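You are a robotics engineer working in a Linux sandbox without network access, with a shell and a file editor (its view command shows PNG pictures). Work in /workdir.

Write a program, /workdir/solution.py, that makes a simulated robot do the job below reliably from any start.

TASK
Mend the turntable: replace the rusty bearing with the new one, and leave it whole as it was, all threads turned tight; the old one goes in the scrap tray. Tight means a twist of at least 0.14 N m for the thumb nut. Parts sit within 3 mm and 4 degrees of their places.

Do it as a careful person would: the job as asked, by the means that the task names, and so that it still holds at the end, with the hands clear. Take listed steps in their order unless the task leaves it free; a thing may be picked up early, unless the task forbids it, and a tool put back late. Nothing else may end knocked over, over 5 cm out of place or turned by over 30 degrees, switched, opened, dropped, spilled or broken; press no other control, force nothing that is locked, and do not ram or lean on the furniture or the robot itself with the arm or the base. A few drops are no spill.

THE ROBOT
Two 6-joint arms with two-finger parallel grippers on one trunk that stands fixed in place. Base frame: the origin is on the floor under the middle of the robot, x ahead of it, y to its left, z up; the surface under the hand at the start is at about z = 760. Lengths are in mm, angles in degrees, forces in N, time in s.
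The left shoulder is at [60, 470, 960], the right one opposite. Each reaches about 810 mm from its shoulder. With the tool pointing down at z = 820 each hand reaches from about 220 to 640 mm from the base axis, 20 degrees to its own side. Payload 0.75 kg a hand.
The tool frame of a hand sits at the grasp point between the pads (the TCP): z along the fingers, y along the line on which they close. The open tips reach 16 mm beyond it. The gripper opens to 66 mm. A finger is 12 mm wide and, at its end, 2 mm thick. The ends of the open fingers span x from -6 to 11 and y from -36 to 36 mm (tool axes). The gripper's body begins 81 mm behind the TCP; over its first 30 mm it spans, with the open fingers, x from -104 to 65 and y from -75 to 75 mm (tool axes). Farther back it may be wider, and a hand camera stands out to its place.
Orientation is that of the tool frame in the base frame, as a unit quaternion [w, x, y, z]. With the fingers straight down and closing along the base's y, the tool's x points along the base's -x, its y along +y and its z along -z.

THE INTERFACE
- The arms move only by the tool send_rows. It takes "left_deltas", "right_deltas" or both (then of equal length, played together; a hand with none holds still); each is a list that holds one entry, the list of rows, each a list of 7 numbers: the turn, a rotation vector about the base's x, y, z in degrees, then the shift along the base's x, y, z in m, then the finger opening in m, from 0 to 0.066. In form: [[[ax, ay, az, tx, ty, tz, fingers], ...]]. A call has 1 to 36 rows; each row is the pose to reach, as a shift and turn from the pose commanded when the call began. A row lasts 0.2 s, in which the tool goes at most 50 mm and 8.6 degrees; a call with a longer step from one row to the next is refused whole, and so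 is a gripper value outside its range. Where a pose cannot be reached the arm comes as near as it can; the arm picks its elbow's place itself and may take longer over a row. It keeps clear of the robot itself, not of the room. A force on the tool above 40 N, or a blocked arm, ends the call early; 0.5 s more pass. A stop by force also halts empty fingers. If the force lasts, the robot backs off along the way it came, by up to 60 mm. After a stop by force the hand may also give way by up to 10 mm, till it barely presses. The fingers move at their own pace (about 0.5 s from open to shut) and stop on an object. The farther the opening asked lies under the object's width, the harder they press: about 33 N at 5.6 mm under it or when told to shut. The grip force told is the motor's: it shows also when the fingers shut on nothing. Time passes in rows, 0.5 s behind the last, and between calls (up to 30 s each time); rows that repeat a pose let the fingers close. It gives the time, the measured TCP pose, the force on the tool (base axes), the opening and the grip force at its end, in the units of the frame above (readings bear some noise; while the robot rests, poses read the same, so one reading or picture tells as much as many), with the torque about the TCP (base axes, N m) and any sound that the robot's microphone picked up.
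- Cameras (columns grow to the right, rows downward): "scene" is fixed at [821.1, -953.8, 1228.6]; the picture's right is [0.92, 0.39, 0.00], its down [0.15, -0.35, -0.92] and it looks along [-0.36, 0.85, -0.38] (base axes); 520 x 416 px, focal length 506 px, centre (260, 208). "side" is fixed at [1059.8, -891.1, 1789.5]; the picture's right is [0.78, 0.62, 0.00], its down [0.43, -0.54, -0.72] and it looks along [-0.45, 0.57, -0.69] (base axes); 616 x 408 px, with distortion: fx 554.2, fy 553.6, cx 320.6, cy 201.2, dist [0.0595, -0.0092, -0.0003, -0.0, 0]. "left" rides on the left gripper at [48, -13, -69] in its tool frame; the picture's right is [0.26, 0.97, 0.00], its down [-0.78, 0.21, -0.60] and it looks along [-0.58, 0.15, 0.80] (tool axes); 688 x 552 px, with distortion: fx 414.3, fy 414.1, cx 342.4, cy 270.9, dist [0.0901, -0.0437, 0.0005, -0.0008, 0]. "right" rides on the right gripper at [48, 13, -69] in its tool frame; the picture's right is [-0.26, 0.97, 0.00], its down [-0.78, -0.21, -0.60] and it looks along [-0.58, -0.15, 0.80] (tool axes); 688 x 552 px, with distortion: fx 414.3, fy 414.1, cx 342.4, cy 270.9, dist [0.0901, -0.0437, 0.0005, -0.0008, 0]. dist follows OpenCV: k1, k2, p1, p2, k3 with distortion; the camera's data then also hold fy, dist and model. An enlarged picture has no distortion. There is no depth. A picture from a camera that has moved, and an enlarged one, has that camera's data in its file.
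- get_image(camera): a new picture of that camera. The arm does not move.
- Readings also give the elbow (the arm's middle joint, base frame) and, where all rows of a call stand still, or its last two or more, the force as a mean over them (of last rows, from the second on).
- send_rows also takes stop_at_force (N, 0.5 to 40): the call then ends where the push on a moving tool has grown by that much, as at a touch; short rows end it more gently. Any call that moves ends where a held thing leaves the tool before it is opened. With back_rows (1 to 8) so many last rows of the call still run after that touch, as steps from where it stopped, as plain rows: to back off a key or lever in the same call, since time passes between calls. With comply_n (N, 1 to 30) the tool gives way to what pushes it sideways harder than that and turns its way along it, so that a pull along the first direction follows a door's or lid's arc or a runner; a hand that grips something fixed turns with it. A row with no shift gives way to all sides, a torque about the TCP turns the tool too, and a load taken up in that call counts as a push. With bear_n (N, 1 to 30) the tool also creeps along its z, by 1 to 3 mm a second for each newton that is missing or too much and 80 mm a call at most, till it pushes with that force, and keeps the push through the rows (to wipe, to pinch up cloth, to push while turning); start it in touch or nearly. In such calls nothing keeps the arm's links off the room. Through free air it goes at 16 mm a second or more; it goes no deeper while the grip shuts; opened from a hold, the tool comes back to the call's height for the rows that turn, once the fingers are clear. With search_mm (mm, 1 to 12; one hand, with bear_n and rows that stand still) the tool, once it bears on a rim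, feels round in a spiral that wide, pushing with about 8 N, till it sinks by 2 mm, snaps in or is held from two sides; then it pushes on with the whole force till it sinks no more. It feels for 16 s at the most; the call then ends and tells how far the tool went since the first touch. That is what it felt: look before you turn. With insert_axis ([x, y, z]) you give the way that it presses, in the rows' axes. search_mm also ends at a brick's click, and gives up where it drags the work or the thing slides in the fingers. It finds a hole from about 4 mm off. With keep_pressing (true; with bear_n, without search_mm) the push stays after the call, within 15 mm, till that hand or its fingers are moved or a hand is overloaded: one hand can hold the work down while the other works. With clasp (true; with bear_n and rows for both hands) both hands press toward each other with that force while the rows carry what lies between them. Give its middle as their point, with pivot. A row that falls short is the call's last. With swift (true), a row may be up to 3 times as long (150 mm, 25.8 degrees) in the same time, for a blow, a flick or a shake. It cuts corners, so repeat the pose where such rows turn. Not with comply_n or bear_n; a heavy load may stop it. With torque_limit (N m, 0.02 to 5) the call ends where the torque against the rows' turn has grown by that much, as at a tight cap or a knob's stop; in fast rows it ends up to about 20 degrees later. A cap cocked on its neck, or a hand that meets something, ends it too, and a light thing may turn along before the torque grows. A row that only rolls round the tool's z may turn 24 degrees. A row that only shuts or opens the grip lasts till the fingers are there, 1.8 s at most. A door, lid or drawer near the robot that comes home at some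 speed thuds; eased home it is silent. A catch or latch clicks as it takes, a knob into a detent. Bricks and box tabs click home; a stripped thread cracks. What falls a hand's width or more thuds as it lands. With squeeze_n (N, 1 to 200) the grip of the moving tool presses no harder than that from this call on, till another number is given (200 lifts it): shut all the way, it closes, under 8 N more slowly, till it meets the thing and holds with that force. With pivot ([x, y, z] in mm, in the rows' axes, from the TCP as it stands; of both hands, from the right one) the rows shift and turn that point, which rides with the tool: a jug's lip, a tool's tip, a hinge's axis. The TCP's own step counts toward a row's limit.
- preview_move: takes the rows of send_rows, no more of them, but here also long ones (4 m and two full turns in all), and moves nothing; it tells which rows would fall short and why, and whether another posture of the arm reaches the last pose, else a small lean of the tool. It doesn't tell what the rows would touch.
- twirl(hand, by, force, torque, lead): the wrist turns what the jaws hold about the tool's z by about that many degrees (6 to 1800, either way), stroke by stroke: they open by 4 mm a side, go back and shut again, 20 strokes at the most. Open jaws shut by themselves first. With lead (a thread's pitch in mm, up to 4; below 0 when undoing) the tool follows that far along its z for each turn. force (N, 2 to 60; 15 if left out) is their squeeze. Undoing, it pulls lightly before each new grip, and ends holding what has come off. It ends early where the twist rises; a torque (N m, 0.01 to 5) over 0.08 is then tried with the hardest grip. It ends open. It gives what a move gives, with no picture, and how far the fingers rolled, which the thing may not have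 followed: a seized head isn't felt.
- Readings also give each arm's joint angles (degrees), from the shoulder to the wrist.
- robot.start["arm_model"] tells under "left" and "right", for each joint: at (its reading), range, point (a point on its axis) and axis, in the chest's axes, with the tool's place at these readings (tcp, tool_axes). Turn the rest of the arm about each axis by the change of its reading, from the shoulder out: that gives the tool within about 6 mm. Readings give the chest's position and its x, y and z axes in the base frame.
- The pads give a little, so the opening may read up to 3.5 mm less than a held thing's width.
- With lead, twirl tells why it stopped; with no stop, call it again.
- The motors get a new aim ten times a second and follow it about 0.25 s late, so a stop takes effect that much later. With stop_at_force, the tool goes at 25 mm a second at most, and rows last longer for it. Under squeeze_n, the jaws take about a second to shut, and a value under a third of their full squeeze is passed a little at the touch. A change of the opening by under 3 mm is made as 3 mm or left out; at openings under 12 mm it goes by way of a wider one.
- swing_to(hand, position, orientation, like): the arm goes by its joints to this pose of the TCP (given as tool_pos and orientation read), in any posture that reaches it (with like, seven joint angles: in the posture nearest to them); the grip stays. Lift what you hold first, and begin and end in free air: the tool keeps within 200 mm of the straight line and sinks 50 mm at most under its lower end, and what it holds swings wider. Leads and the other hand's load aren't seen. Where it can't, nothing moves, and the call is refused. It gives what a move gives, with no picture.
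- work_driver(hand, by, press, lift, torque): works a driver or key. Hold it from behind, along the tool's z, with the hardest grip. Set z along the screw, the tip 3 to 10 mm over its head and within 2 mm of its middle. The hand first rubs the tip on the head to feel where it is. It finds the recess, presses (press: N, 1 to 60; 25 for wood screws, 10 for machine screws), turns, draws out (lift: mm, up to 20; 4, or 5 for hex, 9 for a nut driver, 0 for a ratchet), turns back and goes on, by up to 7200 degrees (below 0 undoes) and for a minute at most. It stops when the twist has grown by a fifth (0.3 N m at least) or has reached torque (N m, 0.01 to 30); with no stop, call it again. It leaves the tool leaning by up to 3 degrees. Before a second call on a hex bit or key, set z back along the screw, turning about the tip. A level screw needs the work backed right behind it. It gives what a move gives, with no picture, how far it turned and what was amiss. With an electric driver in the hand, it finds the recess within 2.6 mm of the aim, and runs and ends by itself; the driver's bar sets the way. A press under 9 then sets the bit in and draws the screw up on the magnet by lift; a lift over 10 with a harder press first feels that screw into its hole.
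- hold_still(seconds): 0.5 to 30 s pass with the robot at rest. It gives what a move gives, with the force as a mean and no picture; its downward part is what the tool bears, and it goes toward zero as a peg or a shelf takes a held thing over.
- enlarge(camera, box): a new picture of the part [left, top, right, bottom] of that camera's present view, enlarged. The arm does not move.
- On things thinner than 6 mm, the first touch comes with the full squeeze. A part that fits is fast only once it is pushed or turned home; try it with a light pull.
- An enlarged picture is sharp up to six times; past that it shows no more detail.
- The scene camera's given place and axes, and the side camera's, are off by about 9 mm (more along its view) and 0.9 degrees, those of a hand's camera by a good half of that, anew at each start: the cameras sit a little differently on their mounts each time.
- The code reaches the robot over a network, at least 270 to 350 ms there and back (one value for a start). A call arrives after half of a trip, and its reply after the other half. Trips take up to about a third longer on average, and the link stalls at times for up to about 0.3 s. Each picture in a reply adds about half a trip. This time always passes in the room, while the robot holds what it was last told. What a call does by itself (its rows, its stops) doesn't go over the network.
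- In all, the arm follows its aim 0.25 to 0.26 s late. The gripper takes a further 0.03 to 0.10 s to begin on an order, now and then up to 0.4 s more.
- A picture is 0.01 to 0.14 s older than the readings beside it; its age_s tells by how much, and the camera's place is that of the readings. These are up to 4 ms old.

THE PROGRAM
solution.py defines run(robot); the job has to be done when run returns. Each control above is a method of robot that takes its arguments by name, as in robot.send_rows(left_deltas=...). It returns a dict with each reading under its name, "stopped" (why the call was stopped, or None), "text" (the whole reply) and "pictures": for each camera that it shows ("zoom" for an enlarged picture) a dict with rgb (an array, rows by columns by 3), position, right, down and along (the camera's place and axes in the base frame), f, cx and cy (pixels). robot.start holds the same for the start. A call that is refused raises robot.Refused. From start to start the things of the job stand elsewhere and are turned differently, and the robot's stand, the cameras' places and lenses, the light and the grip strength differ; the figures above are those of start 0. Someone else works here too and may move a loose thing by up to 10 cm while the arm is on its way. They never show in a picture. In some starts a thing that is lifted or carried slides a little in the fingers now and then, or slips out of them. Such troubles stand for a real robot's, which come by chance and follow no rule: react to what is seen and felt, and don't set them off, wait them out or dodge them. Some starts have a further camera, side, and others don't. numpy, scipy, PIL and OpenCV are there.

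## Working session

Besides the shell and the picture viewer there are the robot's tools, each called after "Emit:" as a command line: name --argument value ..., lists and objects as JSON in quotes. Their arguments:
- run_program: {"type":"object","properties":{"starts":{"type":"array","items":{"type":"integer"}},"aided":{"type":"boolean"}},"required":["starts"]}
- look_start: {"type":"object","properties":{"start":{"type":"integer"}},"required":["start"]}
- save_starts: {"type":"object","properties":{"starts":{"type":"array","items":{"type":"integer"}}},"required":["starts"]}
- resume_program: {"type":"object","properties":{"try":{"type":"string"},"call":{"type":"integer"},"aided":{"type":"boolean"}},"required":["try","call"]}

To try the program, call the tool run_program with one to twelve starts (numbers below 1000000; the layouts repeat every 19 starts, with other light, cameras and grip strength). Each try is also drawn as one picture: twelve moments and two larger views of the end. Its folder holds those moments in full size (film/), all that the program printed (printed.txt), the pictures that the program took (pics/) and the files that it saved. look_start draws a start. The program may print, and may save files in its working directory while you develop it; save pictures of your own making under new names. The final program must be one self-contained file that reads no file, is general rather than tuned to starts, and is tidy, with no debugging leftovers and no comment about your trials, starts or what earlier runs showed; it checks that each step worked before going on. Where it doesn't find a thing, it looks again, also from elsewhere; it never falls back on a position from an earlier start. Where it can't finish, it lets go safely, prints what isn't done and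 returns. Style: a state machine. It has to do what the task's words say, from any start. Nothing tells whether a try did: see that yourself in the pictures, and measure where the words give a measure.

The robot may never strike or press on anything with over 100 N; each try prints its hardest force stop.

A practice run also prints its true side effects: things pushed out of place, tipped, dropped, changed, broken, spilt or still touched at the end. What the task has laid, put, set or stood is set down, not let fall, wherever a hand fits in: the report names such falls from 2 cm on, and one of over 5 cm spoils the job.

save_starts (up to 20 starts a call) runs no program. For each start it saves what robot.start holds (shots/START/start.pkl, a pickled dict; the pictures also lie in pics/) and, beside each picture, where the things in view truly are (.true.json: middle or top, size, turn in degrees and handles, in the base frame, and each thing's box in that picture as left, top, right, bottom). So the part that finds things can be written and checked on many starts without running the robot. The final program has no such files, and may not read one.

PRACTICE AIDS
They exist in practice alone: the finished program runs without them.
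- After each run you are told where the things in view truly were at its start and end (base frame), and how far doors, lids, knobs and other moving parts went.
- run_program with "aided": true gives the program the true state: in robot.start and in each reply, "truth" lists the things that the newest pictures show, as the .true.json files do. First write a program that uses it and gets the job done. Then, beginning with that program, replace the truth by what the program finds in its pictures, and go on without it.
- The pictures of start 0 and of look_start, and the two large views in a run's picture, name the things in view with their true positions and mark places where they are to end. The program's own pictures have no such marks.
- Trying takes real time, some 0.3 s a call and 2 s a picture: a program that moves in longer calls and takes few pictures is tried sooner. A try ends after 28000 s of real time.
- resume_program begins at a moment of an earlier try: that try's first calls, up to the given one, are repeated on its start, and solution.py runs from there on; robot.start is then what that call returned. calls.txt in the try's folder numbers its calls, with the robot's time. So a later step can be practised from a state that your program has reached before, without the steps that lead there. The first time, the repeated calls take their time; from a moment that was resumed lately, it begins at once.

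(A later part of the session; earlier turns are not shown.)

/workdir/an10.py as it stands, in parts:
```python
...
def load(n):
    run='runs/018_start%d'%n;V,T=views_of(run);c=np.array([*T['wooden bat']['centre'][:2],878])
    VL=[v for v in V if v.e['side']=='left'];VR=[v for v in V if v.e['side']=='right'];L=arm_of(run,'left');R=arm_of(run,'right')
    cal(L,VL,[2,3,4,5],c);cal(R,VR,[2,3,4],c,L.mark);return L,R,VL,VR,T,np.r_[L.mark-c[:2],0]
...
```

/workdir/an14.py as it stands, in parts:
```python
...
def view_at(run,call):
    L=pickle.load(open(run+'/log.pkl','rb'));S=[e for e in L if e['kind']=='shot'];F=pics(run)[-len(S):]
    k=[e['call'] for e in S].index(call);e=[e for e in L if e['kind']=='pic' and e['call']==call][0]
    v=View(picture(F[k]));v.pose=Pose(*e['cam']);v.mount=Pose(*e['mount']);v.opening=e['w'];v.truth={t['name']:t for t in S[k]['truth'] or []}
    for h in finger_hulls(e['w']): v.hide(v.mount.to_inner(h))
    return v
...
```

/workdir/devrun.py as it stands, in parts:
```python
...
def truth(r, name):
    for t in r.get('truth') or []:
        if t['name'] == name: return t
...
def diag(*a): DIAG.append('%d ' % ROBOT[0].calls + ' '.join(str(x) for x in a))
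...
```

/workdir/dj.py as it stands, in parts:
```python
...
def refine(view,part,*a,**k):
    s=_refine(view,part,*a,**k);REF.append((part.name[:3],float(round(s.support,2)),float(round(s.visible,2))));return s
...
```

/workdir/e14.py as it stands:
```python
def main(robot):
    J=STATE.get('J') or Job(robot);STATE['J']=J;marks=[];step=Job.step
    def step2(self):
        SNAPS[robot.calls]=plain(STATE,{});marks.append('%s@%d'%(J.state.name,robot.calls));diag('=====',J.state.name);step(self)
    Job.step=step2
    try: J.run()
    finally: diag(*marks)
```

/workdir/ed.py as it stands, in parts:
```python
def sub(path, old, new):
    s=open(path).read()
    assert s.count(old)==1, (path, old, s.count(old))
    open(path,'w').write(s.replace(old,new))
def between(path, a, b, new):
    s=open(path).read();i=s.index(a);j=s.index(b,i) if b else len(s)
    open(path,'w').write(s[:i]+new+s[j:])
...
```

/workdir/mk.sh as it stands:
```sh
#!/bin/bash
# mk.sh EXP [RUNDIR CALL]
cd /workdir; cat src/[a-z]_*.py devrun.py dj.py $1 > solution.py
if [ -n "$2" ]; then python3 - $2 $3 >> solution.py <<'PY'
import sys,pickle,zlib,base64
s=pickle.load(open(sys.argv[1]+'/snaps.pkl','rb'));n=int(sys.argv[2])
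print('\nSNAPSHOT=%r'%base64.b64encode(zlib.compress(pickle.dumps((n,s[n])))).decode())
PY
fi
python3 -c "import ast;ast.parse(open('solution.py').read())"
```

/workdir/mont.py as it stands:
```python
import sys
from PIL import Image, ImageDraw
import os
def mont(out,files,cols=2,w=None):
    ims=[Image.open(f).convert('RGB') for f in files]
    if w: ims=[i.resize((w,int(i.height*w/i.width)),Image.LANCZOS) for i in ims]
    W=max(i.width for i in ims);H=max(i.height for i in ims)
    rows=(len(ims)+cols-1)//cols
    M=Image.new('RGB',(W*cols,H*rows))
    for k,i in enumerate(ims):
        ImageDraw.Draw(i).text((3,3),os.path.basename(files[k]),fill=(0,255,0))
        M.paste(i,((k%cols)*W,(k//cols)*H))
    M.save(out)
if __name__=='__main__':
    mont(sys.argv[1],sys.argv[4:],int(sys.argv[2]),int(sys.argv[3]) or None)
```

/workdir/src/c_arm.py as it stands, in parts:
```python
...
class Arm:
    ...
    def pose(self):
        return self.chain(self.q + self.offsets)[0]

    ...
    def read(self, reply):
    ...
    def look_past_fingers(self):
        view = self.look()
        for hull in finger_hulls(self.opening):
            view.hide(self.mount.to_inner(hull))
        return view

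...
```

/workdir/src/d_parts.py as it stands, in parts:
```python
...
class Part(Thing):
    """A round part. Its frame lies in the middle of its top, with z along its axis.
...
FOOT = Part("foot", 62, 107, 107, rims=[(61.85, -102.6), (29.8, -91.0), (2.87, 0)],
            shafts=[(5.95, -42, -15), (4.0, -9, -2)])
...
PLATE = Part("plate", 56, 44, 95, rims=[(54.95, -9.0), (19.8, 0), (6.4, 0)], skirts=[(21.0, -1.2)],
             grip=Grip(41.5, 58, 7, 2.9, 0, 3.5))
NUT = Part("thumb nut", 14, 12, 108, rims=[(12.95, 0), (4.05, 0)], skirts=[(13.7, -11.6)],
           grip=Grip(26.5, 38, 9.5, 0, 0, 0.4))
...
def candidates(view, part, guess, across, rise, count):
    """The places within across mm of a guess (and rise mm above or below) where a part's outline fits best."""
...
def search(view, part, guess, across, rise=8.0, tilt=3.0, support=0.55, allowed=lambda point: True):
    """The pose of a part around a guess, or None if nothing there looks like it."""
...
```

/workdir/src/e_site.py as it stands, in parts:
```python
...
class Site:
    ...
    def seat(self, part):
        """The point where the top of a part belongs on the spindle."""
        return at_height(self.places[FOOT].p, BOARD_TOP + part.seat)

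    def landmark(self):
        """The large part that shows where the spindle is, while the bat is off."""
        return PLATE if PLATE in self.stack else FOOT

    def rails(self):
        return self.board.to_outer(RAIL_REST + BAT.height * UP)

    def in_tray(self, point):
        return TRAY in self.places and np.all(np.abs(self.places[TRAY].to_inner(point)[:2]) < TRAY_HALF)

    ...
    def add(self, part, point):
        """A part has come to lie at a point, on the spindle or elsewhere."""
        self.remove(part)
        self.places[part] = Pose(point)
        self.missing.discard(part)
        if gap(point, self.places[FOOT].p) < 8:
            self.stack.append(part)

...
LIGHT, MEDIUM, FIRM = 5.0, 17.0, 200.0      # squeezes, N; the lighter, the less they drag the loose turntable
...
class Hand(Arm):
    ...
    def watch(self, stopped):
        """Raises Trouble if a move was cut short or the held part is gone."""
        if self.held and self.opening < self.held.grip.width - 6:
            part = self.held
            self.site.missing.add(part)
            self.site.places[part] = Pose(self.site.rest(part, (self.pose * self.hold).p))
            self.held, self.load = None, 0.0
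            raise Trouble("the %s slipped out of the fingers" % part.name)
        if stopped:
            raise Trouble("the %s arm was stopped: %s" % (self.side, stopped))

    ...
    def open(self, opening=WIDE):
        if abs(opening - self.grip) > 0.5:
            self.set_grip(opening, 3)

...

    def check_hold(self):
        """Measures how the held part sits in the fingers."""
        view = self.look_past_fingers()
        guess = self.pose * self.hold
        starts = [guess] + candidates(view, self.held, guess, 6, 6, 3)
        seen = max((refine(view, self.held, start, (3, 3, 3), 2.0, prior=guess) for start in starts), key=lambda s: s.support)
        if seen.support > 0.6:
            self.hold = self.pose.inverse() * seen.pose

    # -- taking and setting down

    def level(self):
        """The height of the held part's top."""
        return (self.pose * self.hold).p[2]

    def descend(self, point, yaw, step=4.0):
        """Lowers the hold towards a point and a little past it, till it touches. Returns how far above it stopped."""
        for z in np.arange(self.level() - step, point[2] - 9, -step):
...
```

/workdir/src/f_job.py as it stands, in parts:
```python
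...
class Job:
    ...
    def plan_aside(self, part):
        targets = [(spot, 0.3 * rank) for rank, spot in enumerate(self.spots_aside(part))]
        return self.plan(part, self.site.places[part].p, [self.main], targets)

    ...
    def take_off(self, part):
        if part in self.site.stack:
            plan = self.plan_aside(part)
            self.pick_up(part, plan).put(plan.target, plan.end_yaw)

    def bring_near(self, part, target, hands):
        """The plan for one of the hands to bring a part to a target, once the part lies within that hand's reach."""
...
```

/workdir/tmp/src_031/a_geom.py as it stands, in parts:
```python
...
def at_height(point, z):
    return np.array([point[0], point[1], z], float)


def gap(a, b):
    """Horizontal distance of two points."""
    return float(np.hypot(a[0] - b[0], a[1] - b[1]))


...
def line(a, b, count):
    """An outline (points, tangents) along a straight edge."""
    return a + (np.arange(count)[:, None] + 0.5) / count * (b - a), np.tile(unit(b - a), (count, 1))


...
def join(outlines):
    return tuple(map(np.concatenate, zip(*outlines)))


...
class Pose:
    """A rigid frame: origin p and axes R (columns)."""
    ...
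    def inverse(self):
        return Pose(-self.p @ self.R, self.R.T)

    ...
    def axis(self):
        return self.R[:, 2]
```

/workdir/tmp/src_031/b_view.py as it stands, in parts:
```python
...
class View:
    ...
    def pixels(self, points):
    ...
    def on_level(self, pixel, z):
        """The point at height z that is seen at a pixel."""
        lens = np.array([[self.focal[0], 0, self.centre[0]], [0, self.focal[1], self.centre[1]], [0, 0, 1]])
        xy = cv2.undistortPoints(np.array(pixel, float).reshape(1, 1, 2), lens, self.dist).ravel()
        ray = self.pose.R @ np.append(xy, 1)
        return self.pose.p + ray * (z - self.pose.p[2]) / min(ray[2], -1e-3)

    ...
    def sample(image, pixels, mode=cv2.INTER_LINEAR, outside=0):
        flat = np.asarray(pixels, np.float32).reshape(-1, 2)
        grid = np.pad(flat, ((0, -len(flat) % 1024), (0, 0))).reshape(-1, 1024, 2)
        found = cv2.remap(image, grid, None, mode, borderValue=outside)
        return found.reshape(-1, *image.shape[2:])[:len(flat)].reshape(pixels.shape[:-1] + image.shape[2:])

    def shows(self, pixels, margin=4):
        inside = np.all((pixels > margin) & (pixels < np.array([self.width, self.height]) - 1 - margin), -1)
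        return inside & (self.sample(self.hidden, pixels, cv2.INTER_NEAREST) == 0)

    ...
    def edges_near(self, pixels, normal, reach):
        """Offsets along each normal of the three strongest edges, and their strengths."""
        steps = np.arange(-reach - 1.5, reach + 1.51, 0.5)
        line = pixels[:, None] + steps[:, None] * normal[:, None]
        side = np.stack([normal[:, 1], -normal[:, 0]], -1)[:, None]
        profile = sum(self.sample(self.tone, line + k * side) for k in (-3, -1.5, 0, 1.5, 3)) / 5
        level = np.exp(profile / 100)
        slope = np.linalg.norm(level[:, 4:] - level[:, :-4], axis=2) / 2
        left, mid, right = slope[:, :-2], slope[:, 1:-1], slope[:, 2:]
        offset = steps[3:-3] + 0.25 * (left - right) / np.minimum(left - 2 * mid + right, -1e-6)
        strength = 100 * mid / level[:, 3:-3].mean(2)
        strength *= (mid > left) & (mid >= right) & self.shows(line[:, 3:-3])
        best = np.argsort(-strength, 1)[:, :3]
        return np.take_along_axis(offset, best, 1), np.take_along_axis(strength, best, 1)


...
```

```bash
cd /workdir && cat src/f_job.py
```

```text
# ---------------------------------------------------------------- the job

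class State(Enum):
    """The steps of the job, in their order."""
    SURVEY = "find the things"
    BAT_OFF = "take the bat off"
    UNSCREW = "unscrew the thumb nut"
    NUT_OFF = "take the thumb nut off"
    PLATE_OFF = "take the plate off"
    OLD_OFF = "put the rusty bearing in the scrap tray"
    NEW_ON = "fit the new bearing"
    PLATE_ON = "put the plate back"
    NUT_ON = "put the thumb nut back"
    TIGHTEN = "tighten the thumb nut"
    BAT_ON = "put the bat back"
    CHECK = "check the work and clear the hands"
    DONE = "done"


Plan = namedtuple("Plan", "effort hand lean yaw target end_yaw")

SECOND_GRIP = 15.0      # the effort of setting a part down on its way
TRIES, STEPS = 6, 45    # of each step, and of all together
STROKES = 22            # on the nut, at the most


class Job:
    def __init__(self, robot):
        self.robot, self.site = robot, Site()
        self.hands = [Hand(robot, side, self.site) for side in ("left", "right")]
        self.main = self.hands[0]
        self.state, self.failures = State.SURVEY, 0

    def use(self, hand):
        for other in self.hands:
            if other is not hand:
                other.park()
        return hand

    def nearest(self, point):
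        return min(self.hands, key=lambda hand: gap(hand.shoulder, point))

    # -- finding things

    def scout(self, hand, points, distance):
        """Yields a picture of each point from high up, once the camera's place on the hand is known."""
        for point in points:
            view = self.use(hand).look_at(point, distance, 25 * hand.outward * (-1) ** self.failures, lowest=1060)
            if hand.mount is hand.stated_mount:
                wide = hand.look()
                hand.open(30)
                fitted = hand.fit_mount([wide, hand.look()])
                hand.open()
                if not fitted:
                    continue
                view = hand.view()
            yield point, view

    def find_turntable(self, hand, points):
        """Finds the turntable by its bat, and calibrates a hand on it from several sides."""
        for point, view in self.scout(hand, points, 280):
            seen = search(view, BAT, Pose(point), 150, 20, 5, 0.7)
            if seen:
                break
        else:
            raise Trouble("the %s hand doesn't see the turntable" % hand.side)
        hand.new_mark(*((self.site.seat(BAT), 2) if hand is not self.hands[0] else (seen.p, 1000)))
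        for distance, skew in ((190, 45), (190, -45), (150, 0), (None, None)):
            if seen is None:
                raise Trouble("the %s hand has lost sight of the turntable" % hand.side)
            hand.calibrate(view, seen, BOARD_TOP + BAT.seat)
            self.site.note(BAT, at_height(hand.mark, BOARD_TOP + BAT.seat))
            if distance:
                view = hand.look_at(self.site.seat(BAT), distance, skew)
                seen = search(view, BAT, self.site.places[BAT], 35, 20, 5, 0.7)

    def spot(self, hand, thing, point, levels):
        """The pose of a thing, if it is seen around a point and then also from near by."""
        site = self.site
        view = hand.look_at(point, 330 if thing is TRAY else 270, 15 * hand.outward * (-1) ** self.failures)
        if thing is TRAY:
            return find_tray(view, site.board)
        for level in levels:
            seen = search(view, thing, Pose(at_height(point, level)), 170, 10, allowed=lambda p: site.inside_board(p) > -70)
            if seen:
                site.places[thing] = Pose(seen.p)
                seen = search(hand.look_at(seen.p, 150), thing, seen, 15, support=0.58)
            if seen:
                return seen
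        return None

    def find(self, thing, last):
        """Looks for a thing around the last place that it was thought to be at, and then all over the board."""
        site, levels = self.site, []
        if thing is not TRAY:
            levels = [BOARD_TOP + thing.height] + [site.rails()[2]] * (thing is BAT)
            if gap(last, site.places[FOOT].p) < 30:
                levels = [*np.arange(BOARD_TOP + thing.seat, site.seat(NUT)[2] + thing.height, 20), *levels]
        around = site.board.to_outer(lattice([-75, 75], [-240, -80, 80, 240], [0]))
        for point in [last, *sorted(around, key=lambda point: gap(point, last))]:
            hand = next((hand for hand in self.hands if hand.held), self.nearest(point))
            seen = gap(hand.shoulder, point) < 800 and self.spot(self.use(hand), thing, point, levels)
            if seen:
                return site.found(thing, seen)
        site.places[thing] = Pose(last)
        raise Trouble("the %s is nowhere to be seen" % thing.name)

    # -- carrying things

    def plan(self, part, source, hands, targets):
        """The easiest way for one of the hands to bring a part to one of some (target, further effort).

        The bat is not turned on its way, so that it comes back as it was.
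        """
        best = Plan(np.inf, None, 0, 0, None, 0)
        yaws = np.arange(-180, 180, 15)
        turning = np.abs(wrapped(yaws[:, None] - yaws)) * (10 if part is BAT else 0.04)
        for hand in hands:
            for lean in (0, 8, 16, 24):
                hold = hold_of(part, lean)
                taking = 0.7 * lean + np.array([hand.effort(part, source, yaw, hold) for yaw in yaws])
                for target, further in targets:
                    if taking.min() + further < best.effort:
                        efforts = taking[:, None] + turning + [hand.effort(part, target, yaw, hold) for yaw in yaws] + further
                        first, last = np.unravel_index(efforts.argmin(), efforts.shape)
                        if efforts.min() < best.effort:
                            best = Plan(efforts.min(), hand, lean, yaws[first], target, yaws[last])
        return best

    def plan_to(self, part, target, hands):
        """The first leg of a part's way to a target, where one of the hands is to put it."""
        source = self.site.places[part].p
        takers = [self.main] if part in self.site.stack else self.hands
        best = self.plan(part, source, [hand for hand in hands if hand in takers], [(target, 0)])
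        if best.effort > SECOND_GRIP:
            spots = self.site.free_spots(part, lambda spot: all(gap(spot, hand.shoulder) < 600 for hand in self.hands), 8)
            onward = [(spot, SECOND_GRIP + self.plan(part, spot, hands, [(target, 0)]).effort) for spot in spots]
            best = min(best, self.plan(part, source, takers, onward), key=lambda plan: plan.effort)
        return best

    def spots_aside(self, part):
        """Places of rest, the best first. The nut leaves room for the plate, and both for the other hand."""
        site, main = self.site, self.main
        if part is BAT:
            return [site.rails()]
        taken = self.spots_aside(PLATE)[:1] if part is NUT else []

        def suits(spot):
            return gap(spot, main.shoulder) < EASY_REACH and all(gap(spot, other) > PLATE.radius + 45 for other in taken)

        return (site.free_spots(part, lambda spot: suits(spot) and spot[1] * main.outward > 90)
                or site.free_spots(part, suits))

    def plan_aside(self, part):
        targets = [(spot, 0.3 * rank) for rank, spot in enumerate(self.spots_aside(part))]
        return self.plan(part, self.site.places[part].p, [self.main], targets)

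    def pick_up(self, part, plan):
        if plan.hand is None:
            raise Trouble("no hand gets at the %s" % part.name)
        self.use(plan.hand).take(part, plan.yaw, plan.lean)
        return plan.hand

    def take_off(self, part):
        if part in self.site.stack:
            plan = self.plan_aside(part)
            self.pick_up(part, plan).put(plan.target, plan.end_yaw)

    def bring_near(self, part, target, hands):
        """The plan for one of the hands to bring a part to a target, once the part lies within that hand's reach."""
        for _ in range(3):
            plan = self.plan_to(part, target, hands)
            if plan.target is target:
                return plan
            self.pick_up(part, plan).put(plan.target, plan.end_yaw)
        raise Trouble("the %s can't be brought within reach" % part.name)

    def put_on(self, part):
        """Puts a part on the spindle and checks that it sits right; if it doesn't, it comes off again."""
        hand, site = self.main, self.site
        if part not in site.stack:
            plan = self.bring_near(part, site.seat(part), [hand])
            self.use(hand).sight_spindle(plan.end_yaw, hold_of(part, plan.lean))
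            self.pick_up(part, plan).thread_on(plan.end_yaw)
            hand.release(part)
        if not any(self.use(hand).sees_seated(part, skew) for skew in (0, 40)):
            self.take_off(part)
            raise Trouble("the %s doesn't sit right" % part.name)

    # -- the steps

    def survey(self):
        site, (left, right) = self.site, self.hands
        for hand in self.hands:
            if not hand.parked:
                hand.travel(Pose(at_height(hand.pose.p, 1080), hand.pose.R))
        self.find_turntable(left, lattice([350, 460], [80, 220, -40], [BOARD_TOP + BAT.seat]))
        middle = at_height(site.seat(BAT), BOARD_TOP)
        views = [view for _, view in self.scout(left, middle + [[0, -120, 0], [50, 210, 0], [-80, 170, 0]], 385)]
        board = find_board(views, middle)
        if board is None:
            raise Trouble("the board is not to be seen")
        site.set_board(board)
        self.find_turntable(right, site.seat(BAT) + [[0, 0, 0], [0, -80, 0], [-60, 0, 0]])
        self.main = self.nearest(middle)
        self.find(TRAY, board.to_outer(np.array([20, -200, 0])))
        self.find(NEW, board.to_outer(np.array([-30, -170, 0])))
        return State.BAT_OFF

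    def bat_off(self):
        self.take_off(BAT)
        return State.UNSCREW

    def unscrew(self):
        """Turns the nut till two strokes have raised it no further."""
        hand, heights = self.use(self.main), []
        hand.reach_round(NUT, hand.radial(self.site.seat(NUT)), 0)
        for _ in range(STROKES):
            heights.append(hand.wind_back(1))
            if len(heights) > 2 and min(heights[-3:]) > THREAD - 1.5 and heights[-1] - heights[-3] < 0.8 * PITCH:
                hand.release(NUT)
                return State.NUT_OFF
            running = len(heights) > 1 and heights[-1] - heights[-2] > PITCH / 2 and heights[-1] > heights[0] + PITCH / 2
            hand.stroke(1, LIGHT if running else FIRM)
        raise Trouble("the thumb nut doesn't come loose")

    def nut_off(self):
        if self.failures and NUT in self.site.stack:
            self.unscrew()
        self.take_off(NUT)
        return State.PLATE_OFF

    def plate_off(self):
        self.take_off(PLATE)
        return State.OLD_OFF

    def old_off(self):
        site = self.site
        if not site.in_tray(site.places[OLD].p):
            plan = self.bring_near(OLD, site.rest(OLD, site.places[TRAY].p), self.hands)
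            self.pick_up(OLD, plan).put(plan.target, plan.end_yaw)
        return State.NEW_ON

    def new_on(self):
        self.put_on(NEW)
        return State.PLATE_ON

    def plate_on(self):
        self.put_on(PLATE)
        return State.NUT_ON

    def nut_on(self):
        self.put_on(NUT)
        return State.TIGHTEN

    def tighten(self):
        """Spins the nut down, feels for its seat over the last turns, and then wrings it tight."""
        hand, before = self.use(self.main), np.inf
        hand.reach_round(NUT, hand.radial(self.site.seat(NUT)), 0)
        for _ in range(STROKES):
            height = hand.wind_back(-1)
            if PLAY < height < before - PITCH / 2:
                hand.stroke(-1, LIGHT)
            elif hand.stroke(-1, MEDIUM, 7, torque_limit=0.06) or height < PITCH:
                if hand.wring():
                    break
            before = height
        else:
            height = np.inf
        hand.release(NUT)
        if height > PLAY + PITCH:
            self.state = State.UNSCREW
            raise Trouble("the thumb nut doesn't turn home")
        return State.BAT_ON

    def bat_on(self):
        self.put_on(BAT)
        return State.CHECK

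    def check(self):
        """Looks once more that the rusty bearing lies in the tray, and takes the hands away."""
        site = self.site
        for thing in (TRAY, OLD):
            self.find(thing, site.places[thing].p)
        if not site.in_tray(site.places[OLD].p):
            self.old_off()
            return State.CHECK
        for hand in self.hands:
            hand.park()
        return State.DONE

    # -- the state machine

    def recover(self):
        """After a trouble: looks for what has gone missing, and frees the hands."""
        for hand in self.hands:
            if not hand.parked:
                hand.withdraw()
        for thing in list(self.site.missing):
            self.find(thing, self.site.places[thing].p)
        for hand in self.hands:
            if hand.held:
                self.set_aside(hand)

    def set_aside(self, hand):
        """Sets down what a hand holds."""
        part, site = hand.held, self.site
        here = (hand.pose * hand.hold).p
        spots = self.spots_aside(part) if part is BAT else site.free_spots(part, lambda spot: gap(spot, hand.shoulder) < 590)
        options = [(hand.effort(part, spot, yaw, hand.hold) + 0.02 * gap(spot, here) + 0.1 * abs(aside), spot, yaw)
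                   for spot in spots[self.failures % 2:] or spots for aside in range(-90, 91, 15)
                   for yaw in [hand.yaw_of(hand.pose) + aside]]
        effort, spot, yaw = min(options, key=lambda option: option[0], default=(np.inf, None, 0))
        if effort == np.inf:
            raise Trouble("there is no room for the %s" % part.name)
        hand.put(spot, yaw)

    def step(self):
        try:
            if self.failures:
                self.recover()
            self.state, self.failures = getattr(self, self.state.name.lower())(), 0
        except (Trouble, self.robot.Refused) as trouble:
            print("Trouble while trying to %s: %s" % (self.state.value, trouble))
            self.failures += 1

    def give_up(self):
        """Sets down what is held, takes the hands away and tells what is left to do."""
        for hand in sorted(self.hands, key=lambda hand: hand.parked):
            for action in (hand.withdraw, lambda: hand.held and self.set_aside(hand), hand.lay_down, hand.withdraw, hand.park):
                try:
                    action()
                except (Trouble, self.robot.Refused) as trouble:
                    print("Trouble while letting go: %s" % trouble)
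        steps = list(State)
        print("Not done: %s." % "; ".join(step.value for step in steps[steps.index(self.state):-1]))

    def run(self):
        for _ in range(STEPS):
            self.step()
            if self.state is State.DONE:
                return print("The turntable is mended, and the rusty bearing is in the scrap tray.")
            if self.failures >= TRIES:
                break
        self.give_up()
```

```bash
cd /workdir && ls; ls tries 2>/dev/null | tail -15; cat dg.sh; cat tg.py; cat ed.py; cat hs.py
```

```text
an1.py
an10.py
an11.py
an12.py
an13.py
an14.py
an15.py
an16.py
an17.py
an17b.py
an2.py
an3.py
an4.py
an5.py
an6.py
an7.py
an8.py
an9.py
ba.py
dev.py
devrun.py
dg.sh
dj.py
e1.py
e10.py
e11.py
e12.py
e13.py
e14.py
e15.py
e16.py
e17.py
e18.py
e2.py
e3.py
e4.py
e5.py
e6.py
e7.py
e8.py
e9.py
ed.py
eh.py
hs.py
kin.py
lib0.py
mk.sh
mont.py
pc.py
pics
runs
shots
solution.py
src
start0
tab.py
tg.py
tj.py
tmp
tr.py
#!/bin/bash
# dg.sh RUN FROM TO [grep -v pattern]
grep -v '>>' runs/$1/diag.txt | sed 's/array//g' | awk -v a=$2 -v b=$3 '$1>=a && $1<=b' | grep -v -i -E "${4:-XXXX}" | cut -c1-170
# tg.py RUN : nut heights, foot place and yaw per stroke, wring swings
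import sys,pickle,re,numpy as np
for run in sys.argv[1:]:
    D=open('runs/%s/diag.txt'%run).read().splitlines();L=pickle.load(open('runs/%s/log.pkl'%run,'rb'));print('##',run)
    out='';last=None;c0=0
    for l in D:
        c=int(l.split()[0])
        if '=====' in l and l.split()[-1] in('UNSCREW','TIGHTEN'): out+='\n'+l.split()[-1][0]+'@%d'%c
        if 'nut height' in l: out+=' h%.1f'%float(l.split()[-1]);c0=c
        if '   foot' in l:
            m=re.search(r'\[(.*?), (.*?),.*?\] (\S+)',l);f=m and '(%d %d %d)'%tuple(map(float,m.groups()))
            if f!=last: out+='%s@%d'%(f,c)
            last=f
        if 'wring' in l: out+=' WRING '+' '.join('%.2f'%e['r']['left_moment'][2] for e in L if e['kind']=='swing' and c0<e['call']<=c and e['r']['left_gripper_force']>15)+' g%.0f'%[e['r']['left_gripper_force'] for e in L if e['kind']=='swing' and e['call']==c][0]
    print(out.strip())
def sub(path, old, new):
    s=open(path).read()
    assert s.count(old)==1, (path, old, s.count(old))
    open(path,'w').write(s.replace(old,new))
def between(path, a, b, new):
    s=open(path).read();i=s.index(a);j=s.index(b,i) if b else len(s)
    open(path,'w').write(s[:i]+new+s[j:])
A,B,C,D,E,F=['/workdir/src/'+n for n in ('a_geom.py','b_view.py','c_arm.py','d_parts.py','e_site.py','f_job.py')]
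# hs.py RUN... : least supports of check_hold and sight, per part
import sys,re,collections
R=collections.defaultdict(list)
for run in sys.argv[1:]:
    D=open(run+'/diag.txt').read().splitlines()
    for a,b in zip(D,D[1:]):
        k=a.split()[1]
        if k in('hold','sight') and 'fits' in b and 'NONE' not in a:
            m=re.search(r"\('(\w+)', ([\d.]+), ([\d.]+)\)",b);R[k,m[1]].append((float(m[2]),run[5:]+'/'+a.split()[0]))
for k,v in sorted(R.items()): print(*k,len(v),' '.join('%.2f@%s'%x for x in sorted(v)[:3]))
```

```bash
cd /workdir && ls runs | tail -25; python3 - <<'E'
import pickle,glob,numpy as np
for run in sorted(glob.glob('runs/031*'))+sorted(glob.glob('runs/027*')):
    try: L=pickle.load(open(run+'/log.pkl','rb'))
    except Exception as e: continue
    g=[(e['r'][e['side']+'_gripper_force'],e['call'],e['r'][e['side']+'_grip_width']) for e in L if e['kind']=='swing' and e['load']>0]
    print(run,sorted(g)[:3])
E
bash dg.sh 031_start34 0 2000 'hop|fits|roll|foot|nut height' | grep -n -i -B8 -A25 'STOP' | head -80; grep '>>' runs/031_start34/diag.txt | grep -v -i 'swung\|swing' | cut -c1-200| sed 's/^[0-9]* *//' | sort | uniq -c | sort -rn | head
```

```text
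022_start2
023_start2
024_start2
025_start0
025_start1
025_start3
025_start4
026_start4
027_start10
027_start5
027_start6
027_start7
027_start8
027_start9
028_start8
029_start8
030_start8
031_start30
031_start31
031_start32
031_start33
031_start34
031_start35
031_start36
031_start37
runs/031_start30 [(32.2, 266, 33.7), (32.4, 64, 56.2), (32.6, 229, 33.7)]
runs/031_start31 [(32.1, 230, 33.3), (32.3, 232, 33.3), (32.4, 195, 41.4)]
runs/031_start32 [(31.3, 339, 33.2), (31.6, 343, 33.2), (31.8, 334, 33.2)]
runs/031_start33 [(28.1, 68, 55.1), (28.2, 70, 55.1), (28.4, 69, 55.1)]
runs/031_start34 [(28.4, 560, 54.8), (28.7, 558, 54.8), (28.8, 561, 54.8)]
runs/031_start35 [(31.2, 218, 33.4), (31.3, 219, 33.4), (31.3, 263, 33.2)]
runs/031_start36 [(32.2, 619, 55.6), (32.4, 220, 33.9), (32.4, 423, 40.2)]
runs/031_start37 [(29.1, 400, 40.3), (29.2, 384, 40.3), (29.2, 397, 40.3)]
runs/027_start10 [(32.2, 55, 55.4), (32.2, 68, 55.4), (32.4, 272, 34.0)]
runs/027_start5 [(32.1, 268, 33.1), (32.2, 528, 54.7), (32.3, 57, 54.7)]
runs/027_start6 [(30.1, 552, 55.1), (30.2, 195, 41.3), (30.3, 547, 55.1)]
runs/027_start7 [(27.7, 68, 55.4), (27.9, 69, 55.4), (28.0, 57, 55.4)]
runs/027_start8 [(31.1, 256, 33.1), (31.1, 407, 41.5), (31.2, 395, 41.5)]
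runs/027_start9 [(32.3, 220, 40.3), (32.3, 255, 33.8), (32.3, 256, 33.8)]
134-403  travel left [324.75 101.19 919.5 ] yaw -45 err [-2.26  2.53 -3.65  0.27  0.26 -0.43]
135-404 sight left plate [324.68 101.05 864.98] ax [ 0.01 -0.01] d [ 2.68 13.05 -0.02] true (([322.,  88., 865.]), 0)
136-406  travel left [234.51 363.01 878.21] yaw -45 err [ 1.57 -1.83  3.53 -0.51 -0.88 -0.37]
137-407 sight left thumb nut [234.21 363.93 778.9 ] ax [-1.86  1.14] d [-6.79 10.93 -3.1 ] true (([241., 353., 782.]), 0)
138-408  travel left [234.21 363.93 808.9 ] yaw -45 err [-2.18  1.18  2.3  -0.09 -0.07 -0.09]
139-409 sight left thumb nut [233.29 363.58 780.9 ] ax [0.13 0.39] d [-7.71 10.58 -1.1 ] true (([241., 353., 782.]), 0)
140-416 hold thumb nut [-0.43  0.04  5.11] ax [-0.11  0.  ] world ax [-0.65  0.51] d [-7.72 10.52 -1.42] true (([243., 352., 798.]), 1) w 26.8
141-416 took thumb nut left e1 lean 0 yaw -45 to [324.75 101.19 878.  ] -45
142:418 STOP stopped in row 1 (left hand): the held thing left the tool; the commanded pose is now the measured one
143-418 ===== NUT_ON
144-422  travel left [201.77 397.55 964.91] yaw -47 err [-0.6  -0.77 -0.03 -0.61 -1.41 -0.12]
145-424  travel left [232.36 355.76 848.35] yaw -34 err [-0.78  0.19  2.92  0.05  0.02 -0.04]
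146-426  travel left [324.68 101.05 919.5 ] yaw -45 err [-1.17  0.33 -3.57  0.23  0.21 -0.01]
147-427 sight left plate [324.54 101.22 864.98] ax [0.01 0.01] d [ 2.54 13.22 -0.02] true (([322.,  88., 865.]), 0)
148-429  travel left [236.56 352.42 876.12] yaw -45 err [ 0.37 -3.24  4.89 -0.67 -0.79 -0.53]
149-430 sight left thumb nut [236.83 352.51 779.21] ax [-1.72  0.68] d [-6.17 11.51 -2.79] true (([243., 341., 782.]), 0)
150-431  travel left [236.83 352.51 809.21] yaw -45 err [ 0.15 -1.42  2.41  0.02 -0.02 -0.07]
151-432 sight left thumb nut [235.97 352.23 780.72] ax [-0.79  0.16] d [-7.03 11.23 -1.28] true (([243., 341., 782.]), 0)
152-439 hold thumb nut [-0.1  -0.    5.56] ax [-0.33  0.26] world ax [-0.58  0.49] d [-7.41 10.94 -1.09] true (([245., 340., 798.]), 1) w 26.6
153-439 took thumb nut left e1 lean 0 yaw -45 to [324.68 101.05 878.  ] -45
154-441  travel left [324.43 101.29 907.56] yaw -45 err [-0.85  3.65 -3.22  0.19 -0.   -0.15]
155-442 hold thumb nut [-0.09  0.02  5.44] ax [-0.08  0.25] world ax [-0.19  0.05] d [ 2.15 12.9  -0.54] true (([322.,  91., 900.]), 0) w 26.6
156-446 descend left 0.31900141310165964
157-451 sight left thumb nut [325.04 101.04 885.23] ax [-0.37 -0.25] d [ 3.04 13.04  0.23] true (([322.,  88., 885.]), 0)
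158-453  travel left [323.85 102.7  938.69] yaw -54 err [ 0.41  0.47 -2.71 -0.18  0.01 -0.04]
159-455 sight left thumb nut [325.15 100.75 884.95] ax [-0.75 -0.58] d [ 3.15 12.75 -0.05] true (([322.,  88., 885.]), 0)
160-455 ===== TIGHTEN
161-457  travel left [325.15 100.75 981.45] yaw -54 err [ 1.1   0.51 -2.48 -0.08  0.11 -0.07]
162-458 sight left thumb nut [325.74 100.84 884.36] ax [-0.21 -0.46] d [ 3.74 12.84 -0.64] true (([322.,  88., 885.]), 0)
163-459  travel left [325.74 100.84 914.36] yaw -54 err [-1.55  1.23 -2.95  0.27  0.13 -0.14]
164-460 sight left thumb nut [324.57 100.75 885.38] ax [-0.74  0.21] d [ 2.57 12.75  0.38] true (([322.,  88., 885.]), 0)
165-466 sight left thumb nut [323.37 101.47 885.48] ax [0.15 0.1 ] d [ 1.37 13.47  0.48] true (([322.,  88., 885.]), 0)
166-473 sight left thumb nut [323.42 101.62 884.28] ax [0.1  0.05] d [ 1.42 13.62  0.28] true (([322.,  88., 884.]), 0)
167-481 sight left thumb nut [323.62 101.75 883.46] ax [-0.18  0.13] d [ 1.62 13.75  0.46] true (([322.,  88., 883.]), 0)
168-490 sight left thumb nut [323.27 101.76 882.34] ax [0.32 0.28] d [ 1.27 13.76  0.34] true (([322.,  88., 882.]), 0)
169-499 sight left thumb nut [323.38 101.89 881.16] ax [0.28 0.18] d [ 1.38 13.89  0.16] true (([322.,  88., 881.]), 0)
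170-506 sight left thumb nut [323.33 101.83 880.16] ax [0.16 0.18] d [ 1.33 13.83  0.16] true (([322.,  88., 880.]), 0)
171-514 sight left thumb nut [323.32 101.71 879.01] ax [0.18 0.33] d [ 1.32 13.71  0.01] true (([322.,  88., 879.]), 0)
172:519 STOP stopped in row 36 (left hand): the torque grew by the amount asked; the commanded pose is now the measured one
173-529 wring 1.00
174-534 sight left thumb nut [323.46 100.77 878.12] ax [1.07 0.14] d [ 1.46 12.77  0.12] true (([322.,  88., 878.]), 0)
175-534 ===== BAT_ON
176-536  travel left [373.96  97.87 922.  ] yaw -90 err [-1.05  0.53 -1.26  0.11  0.05 -0.43]
177-537 sight left plate [325.8  100.69 865.51] ax [ 2.23 -0.75] d [ 3.8  12.69  0.51] true (([322.,  88., 865.]), 0)
178-539  travel left [446.3  324.24 915.65] yaw -90 err [-2.18 -2.23  3.61  0.02 -0.02 -0.32]
179-540 sight left wooden bat [395.84 327.44 814.97] ax [0.37 0.17] d [-5.16 14.44 -2.03] true (([401., 313., 817.]), 0)
180-541  travel left [446.34 324.54 844.97] yaw -90 err [ 0.07  0.06  3.27  0.06  0.14 -0.16]
181-542 sight left wooden bat [395.07 326.73 815.08] ax [0.28 0.53] d [-5.93 13.73 -1.92] true (([401., 313., 817.]), 0)
182-550 hold wooden bat [  2.97 -48.97   7.25] ax [0.5  0.06] world ax [-0.09  0.73] d [-5.3  13.69 -2.81] true (([403., 312., 832.]), 0) w 55.4
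183-550 took wooden bat left e5 lean 0 yaw -90 to [323.46 100.77 878.  ] -90
184-553  travel left [374.76  97.59 919.27] yaw -90 err [-0.87 -1.13  2.62 -0.38 -0.28 -0.12]
185-554 hold wooden bat [  2.59 -47.61  10.  ] ax [0.1  0.01] world ax [-0.24 -0.02] d [ 4.28 12.06 -3.8 ] true (([322.,  87., 915.]), 1) w 54.8
186-561 descend left 9.381664678219636
187-566 descend left -1.1499208103094816
188-571 sight left wooden bat [325.71 101.43 877.95] ax [0.06 0.24] d [ 2.71 14.43 -0.05] true (([323.,  87., 878.]), 0)
189-573  travel left [316.3  114.48 975.07] yaw -54 err [ 0.5   1.55 -0.16 -0.18 -0.11 -0.29]
190-575 sight left wooden bat [326.17 101.08 877.79] ax [-0.21  0.03] d [ 3.17 14.08 -0.21] true (([323.,  87., 878.]), 0)
191-575 ===== CHECK
192-576  travel left [ 150.  260. 1080.] yaw -45 err [ 0.22  0.97  2.15 -1.34 -0.65 -0.45]
193-577  travel right [ 321.9  -133.49 1008.89] yaw 35 err [-1.65  0.81 -2.75  0.12 -0.29  0.34]
194-579  travel right [ 341.24 -119.9   967.66] yaw 35 err [-0.74  1.06 -1.75  0.09 -0.15  0.17]
195-581  travel right [378.18 -97.28 854.94] yaw 50 err [-1.87  1.19 -0.66  0.18 -0.07 -0.04]
196-584  travel right [ 150. -260. 1080.] yaw 45 err [-2.6  -1.16  1.4   1.53 -0.8  -0.13]
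197-584 SURVEY@0 BAT_OFF@44 UNSCREW@75 NUT_OFF@148 PLATE_OFF@175 OLD_OFF@214 NEW_ON@274 NEW_ON@298 PLATE_ON@355 NUT_ON@402 NUT_ON@418 TIGHTEN@455 BAT_ON@534 CHECK@575
```

```bash
cd /workdir && python3 - <<'E'
from ed import *
sub(E,"if self.held and self.opening < self.held.grip.width - 6:","if self.held and (self.opening < self.held.grip.width - 6 or self.grip_force < LIGHT):")
between(E,"    def check_hold(self):","    # -- taking and setting down",'''    def check_hold(self):
        """Measures how the held part sits in the fingers: first near where it was, then farther off."""
        view = self.look_past_fingers()
        guess = self.pose * self.hold
        for shift, tilt, support in ((3, 2.0, 0.6), (7, 10.0, 0.7)):
            starts = [guess] + candidates(view, self.held, guess, 2 * shift, 2 * shift, shift)
            seen = max((refine(view, self.held, start, [shift] * 3, tilt, prior=guess) for start in starts),
                       key=lambda sighting: sighting.support)
            if seen.support > support:
                self.hold = self.pose.inverse() * seen.pose
                return

''')
sub(E,"    def in_tray(self, point):",'''    def on_turntable(self, part):
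        return gap(self.places[part].p, self.places[FOOT].p) < FOOT.radius

    def in_tray(self, point):''')
sub(F,'''        if part in self.site.stack:
            plan = self.plan_aside(part)''','''        if self.site.on_turntable(part):
            plan = self.plan_aside(part)''')
sub(F,'''        if part not in site.stack:
            plan = self.bring_near(part, site.seat(part), [hand])''','''        if part not in site.stack:
            self.take_off(part)
            plan = self.bring_near(part, site.seat(part), [hand])''')
sub(F,"if gap(last, site.places[FOOT].p) < 30:","if gap(last, site.places[FOOT].p) < FOOT.radius + 40:")
sub(B,'''        line = pixels[:, None] + steps[:, None] * normal[:, None]''','''        across = pixels[:, None] + steps[:, None] * normal[:, None]''')
sub(B,"self.sample(self.tone, line + k * side)","self.sample(self.tone, across + k * side)")
sub(B,"self.shows(line[:, 3:-3])","self.shows(across[:, 3:-3])")
E
cat src/[a-z]_*.py > tmp/all.py; python3 - <<'E'
import ast,re,collections
s=open('/workdir/tmp/all.py').read();t=ast.parse(s)
names=set()
for n in ast.walk(t):
    if isinstance(n,(ast.FunctionDef,ast.ClassDef)): names.add(n.name)
    if isinstance(n,ast.Name) and isinstance(n.ctx,ast.Store): names.add(n.id)
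    if isinstance(n,ast.Attribute) and isinstance(n.ctx,ast.Store): names.add(n.attr)
    if isinstance(n,ast.arg): names.add(n.arg)
loads=collections.Counter([n.id for n in ast.walk(t) if isinstance(n,ast.Name) and isinstance(n.ctx,ast.Load)]+[n.attr for n in ast.walk(t) if isinstance(n,ast.Attribute) and isinstance(n.ctx,ast.Load)])
print(sorted(n for n in names if not loads[n]))
print([ (i+1,len(l)) for i,l in enumerate(s.splitlines()) if len(l)>120])
E
grep -n on_level *.py | cut -c1-80 | head; python3 hs.py runs/031_start3*
```

```text
['Job', '_', '__mul__', 'bat_off', 'bat_on', 'check', 'new_on', 'nut_off', 'nut_on', 'on_level', 'plate_off', 'plate_on', 'row', 'run', 'survey', 'tighten']
[(272, 123), (299, 122), (557, 126), (602, 126), (623, 125), (690, 128), (779, 123), (822, 125), (943, 122), (944, 123), (947, 128), (1006, 124), (1299, 124), (1339, 126), (1351, 122), (1364, 121), (1439, 121), (1525, 125), (1546, 127)]
an10.py:23:        t=time.process_time();tr=find_tray(v,B);t1=time.process_time(
an7.py:4:print('nut');c=V[154].on_level((323,187),782);print(c);measure([152,154
solution.py:158:    def on_level(self, pixel, z):
hold new 20 0.81@031_start31/298 0.85@031_start31/296 0.90@031_start35/299
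hold pla 32 0.85@031_start30/198 0.86@031_start34/373 0.87@031_start30/202
hold rus 32 0.74@031_start34/260 0.79@031_start31/269 0.79@031_start34/264
hold thu 33 0.85@031_start30/394 0.87@031_start31/425 0.87@031_start32/424
hold woo 34 0.89@031_start36/588 0.92@031_start32/541 0.92@031_start35/515
sight foo 20 0.88@031_start36/269 0.88@031_start36/321 0.88@031_start36/344
sight new 49 0.74@031_start31/362 0.74@031_start33/339 0.74@031_start34/349
sight pla 73 0.59@031_start36/569 0.61@031_start34/537 0.63@031_start35/499
sight rus 48 0.66@031_start35/213 0.68@031_start31/220 0.68@031_start36/211
sight thu 235 0.79@031_start33/422 0.80@031_start33/424 0.80@031_start33/82
sight woo 55 0.94@031_start30/502 0.94@031_start33/535 0.94@031_start35/50
```

```bash
cd /workdir && cat an14.py; cat pc.py; python3 an14.py 031_start36 PLATE 569 >/dev/null; ls -la tmp/m.png
```

```text
# an14.py RUN PART CALL... : crop with fitted outline
import sys
exec(open('dev.py').read())
def view_at(run,call):
    L=pickle.load(open(run+'/log.pkl','rb'));S=[e for e in L if e['kind']=='shot'];F=pics(run)[-len(S):]
    k=[e['call'] for e in S].index(call);e=[e for e in L if e['kind']=='pic' and e['call']==call][0]
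    v=View(picture(F[k]));v.pose=Pose(*e['cam']);v.mount=Pose(*e['mount']);v.opening=e['w'];v.truth={t['name']:t for t in S[k]['truth'] or []}
    for h in finger_hulls(e['w']): v.hide(v.mount.to_inner(h))
    return v
def crop(v,P,part,size=150,scale=3,show=True):
    im=draw(v,[v.pose.to_inner(P.to_outer(part.outline(P.to_inner(v.pose.p))[0]))] if show else [],scale=scale)
    u=(v.project(P.p)*scale).astype(int);h=size*scale//2
    return np.pad(im,((h,h),(h,h),(0,0)))[u[1]:u[1]+2*h,u[0]:u[0]+2*h]
if __name__=='__main__':
    part=globals()[sys.argv[2]];ims=[[],[]]
    for c in sys.argv[3:]:
        v=view_at('runs/'+sys.argv[1],int(c));t=v.truth[{'foot':'turntable foot','plate':'turntable plate'}.get(part.name,part.name)]
        P=search(v,part,Pose([*t['centre'][:2],t['foot_top_z'][1]]),30);print(P.p,t['foot_top_z'])
        size=int(3.2*part.radius*414/np.linalg.norm(P.p-v.pose.p))
        for k in (0,1): ims[k].append(cv2.resize(crop(v,P,part,size,4,k),(400,400),interpolation=cv2.INTER_AREA))
    tile(ims[0]+ims[1],len(ims[0]),'tmp/m.png')
# pc.py RUN CALL... -> montage of the pictures taken at these calls
import sys,subprocess,pickle,glob,os
run='runs/'+sys.argv[1];L=pickle.load(open(run+'/log.pkl','rb'));S=[e for e in L if e['kind']=='shot']
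F=sorted([f for f in glob.glob(run+'/pics/*.png')],key=lambda f:int(os.path.basename(f).split('_')[0]))[-len(S):]
M={e['call']:f for e,f in zip(S,F)};fs=[M[int(c)] for c in sys.argv[2:]]
subprocess.run(['python3','mont.py','tmp/m.png',str(min(len(fs),3)),'460']+fs)
-rw-r--r-- 1 agent agent 231064 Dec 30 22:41 tmp/m.png
```

View /workdir/tmp/m.png

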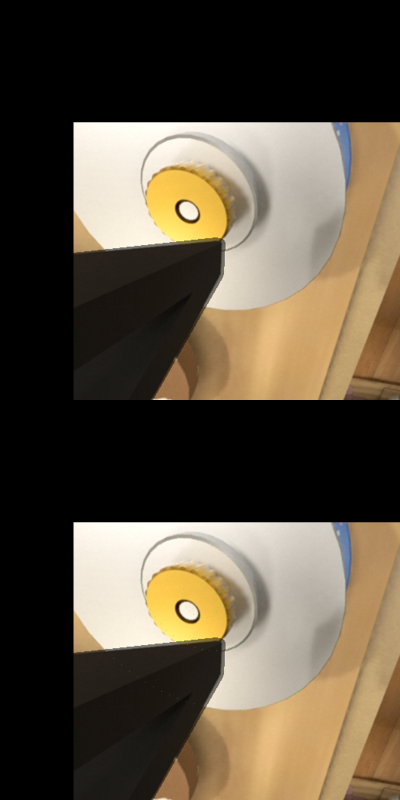

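```bash
cd /workdir && cat > an18.py <<'E'
import sys,glob,re
exec(open('an14.py').read().split("if __name__")[0])
np.set_printoptions(precision=1,suppress=True)
CROWN=Part("crown",56,57,108,rims=[(54.95,-22),(12.95,0),(4.05,0)],skirts=[(13.7,-11.6),(19.8,-13),(21,-14.2)])
for run in sorted(glob.glob('runs/031*')+glob.glob('runs/027*')):
    D=open(run+'/diag.txt').read().splitlines()
    i=[k for k,l in enumerate(D) if '===== BAT_ON' in l][0]
    c=int([l for l in D[i:] if 'sight left plate' in l][0].split()[0])
    h=[l for l in D[i:] if 'hold wooden' in l][1];db=np.array(re.search(r' d \[(.*?)\]',h)[1].split(),float)
    v=view_at(run,c);t=v.truth.get('thumb nut') or v.truth['turntable plate'];T=np.array([*t['centre'][:2],878.])
    out=[]
    for part in (PLATE,NUT,CROWN):
        g=Pose(at_height(T,770+part.seat)+db*[1,1,0]);P=search(v,part,g,25)
        if P is None: out.append('none');continue
        s=refine(v,part,P,(50,50,4),3,(2,2),g)
        out.append('%s %s %.2f/%.2f'%(P.p-g.p,np.degrees(P.axis[:2]),s.support,s.visible))
    print(run[5:],*out,sep=' | ')
E
python3 an18.py
```

```text
027_start10 | [ 0.9 -0.2 -0.1] [-0. -0.] 0.66/0.66 | [ 0.4 -0.3 -0.5] [0.2 0.1] 0.85/0.89 | [ 0.5 -0.2 -0.1] [-0.4  0.1] 0.81/0.68
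027_start5 | [ 0.8 -0.1  0.3] [ 0. -0.] 0.75/0.72 | [ 0.9 -0.6 -0.4] [0.5 0.4] 0.91/0.99 | [ 1.  -0.4  0. ] [ 0.3 -0.1] 0.94/0.74
027_start6 | [ 2.1 -2.1  1.4] [-1.   0.4] 0.75/0.62 | [ 1.9 -1.6  0.1] [-0.5 -1.1] 0.92/0.89 | [ 1.8 -1.7  0.2] [-0.8  0.1] 0.91/0.66
027_start7 | [ 0.3 -0.8  0.2] [-0.  0.] 0.76/0.62 | [ 0.1 -1.  -0.6] [-0.8  0.6] 1.00/0.88 | [ 0.1 -0.9 -0.2] [-0.8  0.3] 0.92/0.65
027_start8 | [-0.5 -0.3  0.2] [-0.2  0.2] 0.69/0.67 | [ 0.1 -0.4 -0.6] [-0.6 -0.4] 0.94/0.91 | [-0.2 -0.7  0.2] [ 0.2 -0.3] 0.78/0.70
027_start9 | [-1.5  3.1  1.7] [ 0.7 -0.8] 0.69/0.63 | [-2.2  2.4 -0.5] [0.3 0.2] 0.92/0.86 | [-1.9  2.7  0.3] [-0.4 -0.2] 0.86/0.65
031_start30 | [-1.1 -0.4  0.9] [0.1 0.1] 0.74/0.68 | [-0.9 -0.5  0.1] [-0.8  0.6] 0.94/0.90 | [-0.9 -0.3  0.6] [0.1 0.2] 0.94/0.71
031_start31 | [0.7 1.7 0.2] [-0.1 -0.1] 0.68/0.68 | [ 0.3  1.3 -0.4] [0.5 0.2] 0.89/0.91 | [0.6 1.6 0.4] [-0.2 -0.3] 0.89/0.71
031_start32 | [ 1.3 -2.   1.6] [-0.9  0.8] 0.74/0.64 | [ 1.3 -1.6  0.1] [ 0.  -0.8] 0.90/0.86 | [ 1.3 -1.6  0.1] [-0.4  0.2] 0.96/0.67
031_start33 | [ 0.8 -0.1 -0.1] [-0.  0.] 0.68/0.70 | [ 0.1 -0.6 -1. ] [0.8 0.3] 0.89/0.90 | [ 0.6 -0.1  0.3] [-0.4 -0.2] 0.82/0.71
031_start34 | [-1.5  1.   0.1] [-0.  -0.1] 0.63/0.48 | [-1.7  0.8 -0.4] [ 0.3 -0.2] 0.89/0.64 | [-1.6  0.9  0. ] [-0.1 -0.1] 0.85/0.48
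031_start35 | [1.9 1.2 2. ] [1.1 0.1] 0.58/0.57 | [ 1.  -0.5 -0.2] [0.4 0.3] 0.90/0.88 | [ 1.4 -0.2  0.7] [ 0.1 -0.5] 0.85/0.62
031_start36 | [-0.   0.4 -0. ] [-0.2  0.2] 0.70/0.65 | [ 0.4  1.2 -0.7] [-0.5 -0.7] 0.85/0.90 | [-0.   0.7  0.4] [-0.1  0.8] 0.87/0.68
031_start37 | [ 1.1 -0.7 -0. ] [0.  0.1] 0.72/0.75 | [ 1.1 -0.7 -0.7] [0.5 0.5] 0.94/1.00 | [ 1.2 -0.6 -0.4] [0.2 0.6] 0.90/0.77
```

```bash
cd /workdir && cat > an19.py <<'E'
import sys,re,collections
R=collections.defaultdict(list)
for run in sys.argv[1:]:
    st=None;cur=[]
    for l in open(run+'/diag.txt').read().splitlines()+['0 ===== END']:
        if '=====' in l:
            if cur: R[st].append('/'.join(cur))
            st=l.split()[-1];cur=[]
        if 'descend left' in l: cur.append('%.1f'%float(l.split()[-1]))
for k,v in R.items(): print(k,*v)
E
python3 an19.py runs/031* runs/027*
```

```text
BAT_OFF 1.8 0.2 -0.5 -0.9 -0.1 1.1 0.1 -1.7 0.4 0.5 -0.1 0.9 0.4 -0.3
NUT_OFF 0.6 -0.3 -0.6 -0.7 -0.8 0.3 -0.2 -0.4 0.7 -0.5 0.7 0.5 -0.2 0.0
PLATE_OFF 0.4 0.1 0.3 -0.6 -0.2 0.3 -0.0 0.4 0.1 0.2 0.3 0.6 0.3 -0.2
OLD_OFF -2.5/-0.5 -1.0/0.1 0.7/-2.5 -0.5/-2.5 0.6/-0.6 -1.7/-0.4 -1.2/-0.4 0.2/-2.3 -0.7/2.0 -1.7/-1.3 -0.3/-2.4 -0.5/-1.8 -0.7/-1.2 0.3/-1.0
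NEW_ON 53.3/0.7 1.2/-0.0 55.3/58.4/61.9/55.0/53.5/2.2 0.8 0.0 0.9 0.6 0.1 -0.5 3.9 0.4 53.1/45.4/45.1/44.8/0.4 -0.4 -1.1 -2.5/-2.6 -0.9/-1.1 -0.7/-0.7 -1.1
PLATE_ON 52.2/-0.1 -0.1 60.7/-0.1 0.0 0.2 -0.2 -0.2 -0.1 0.2 -0.5 -0.2 0.0 43.3/0.2 -0.3
NUT_ON -0.4 -0.5 0.5 -0.3 0.3 -0.1 -1.4 0.1 -0.5 0.5 0.4 -0.3 -0.4 0.6
BAT_ON -0.8 8.2/7.5/3.9/-0.8 17.0/19.4/22.2/16.7/-2.0 -1.2 9.4/-1.1 -1.2 10.1/12.6/15.5/6.7/1.6 -1.7 -1.1 -1.1 -1.8 -0.8 24.6/21.3/26.3/30.5/5.3/-1.3 -2.5
```

```bash
cd /workdir && python3 - <<'E'
from ed import *
between(E,"    def landmark(self):","    def rails(self):",'''    def landmark(self):
        """The part that best shows where the spindle is, while the bat is off."""
        return next(part for part in (NUT, PLATE, FOOT) if part in self.stack)

''')
between(B,"    def on_level(self","    @staticmethod","")
E
./mk.sh e14.py
```

```text
(no output)
```

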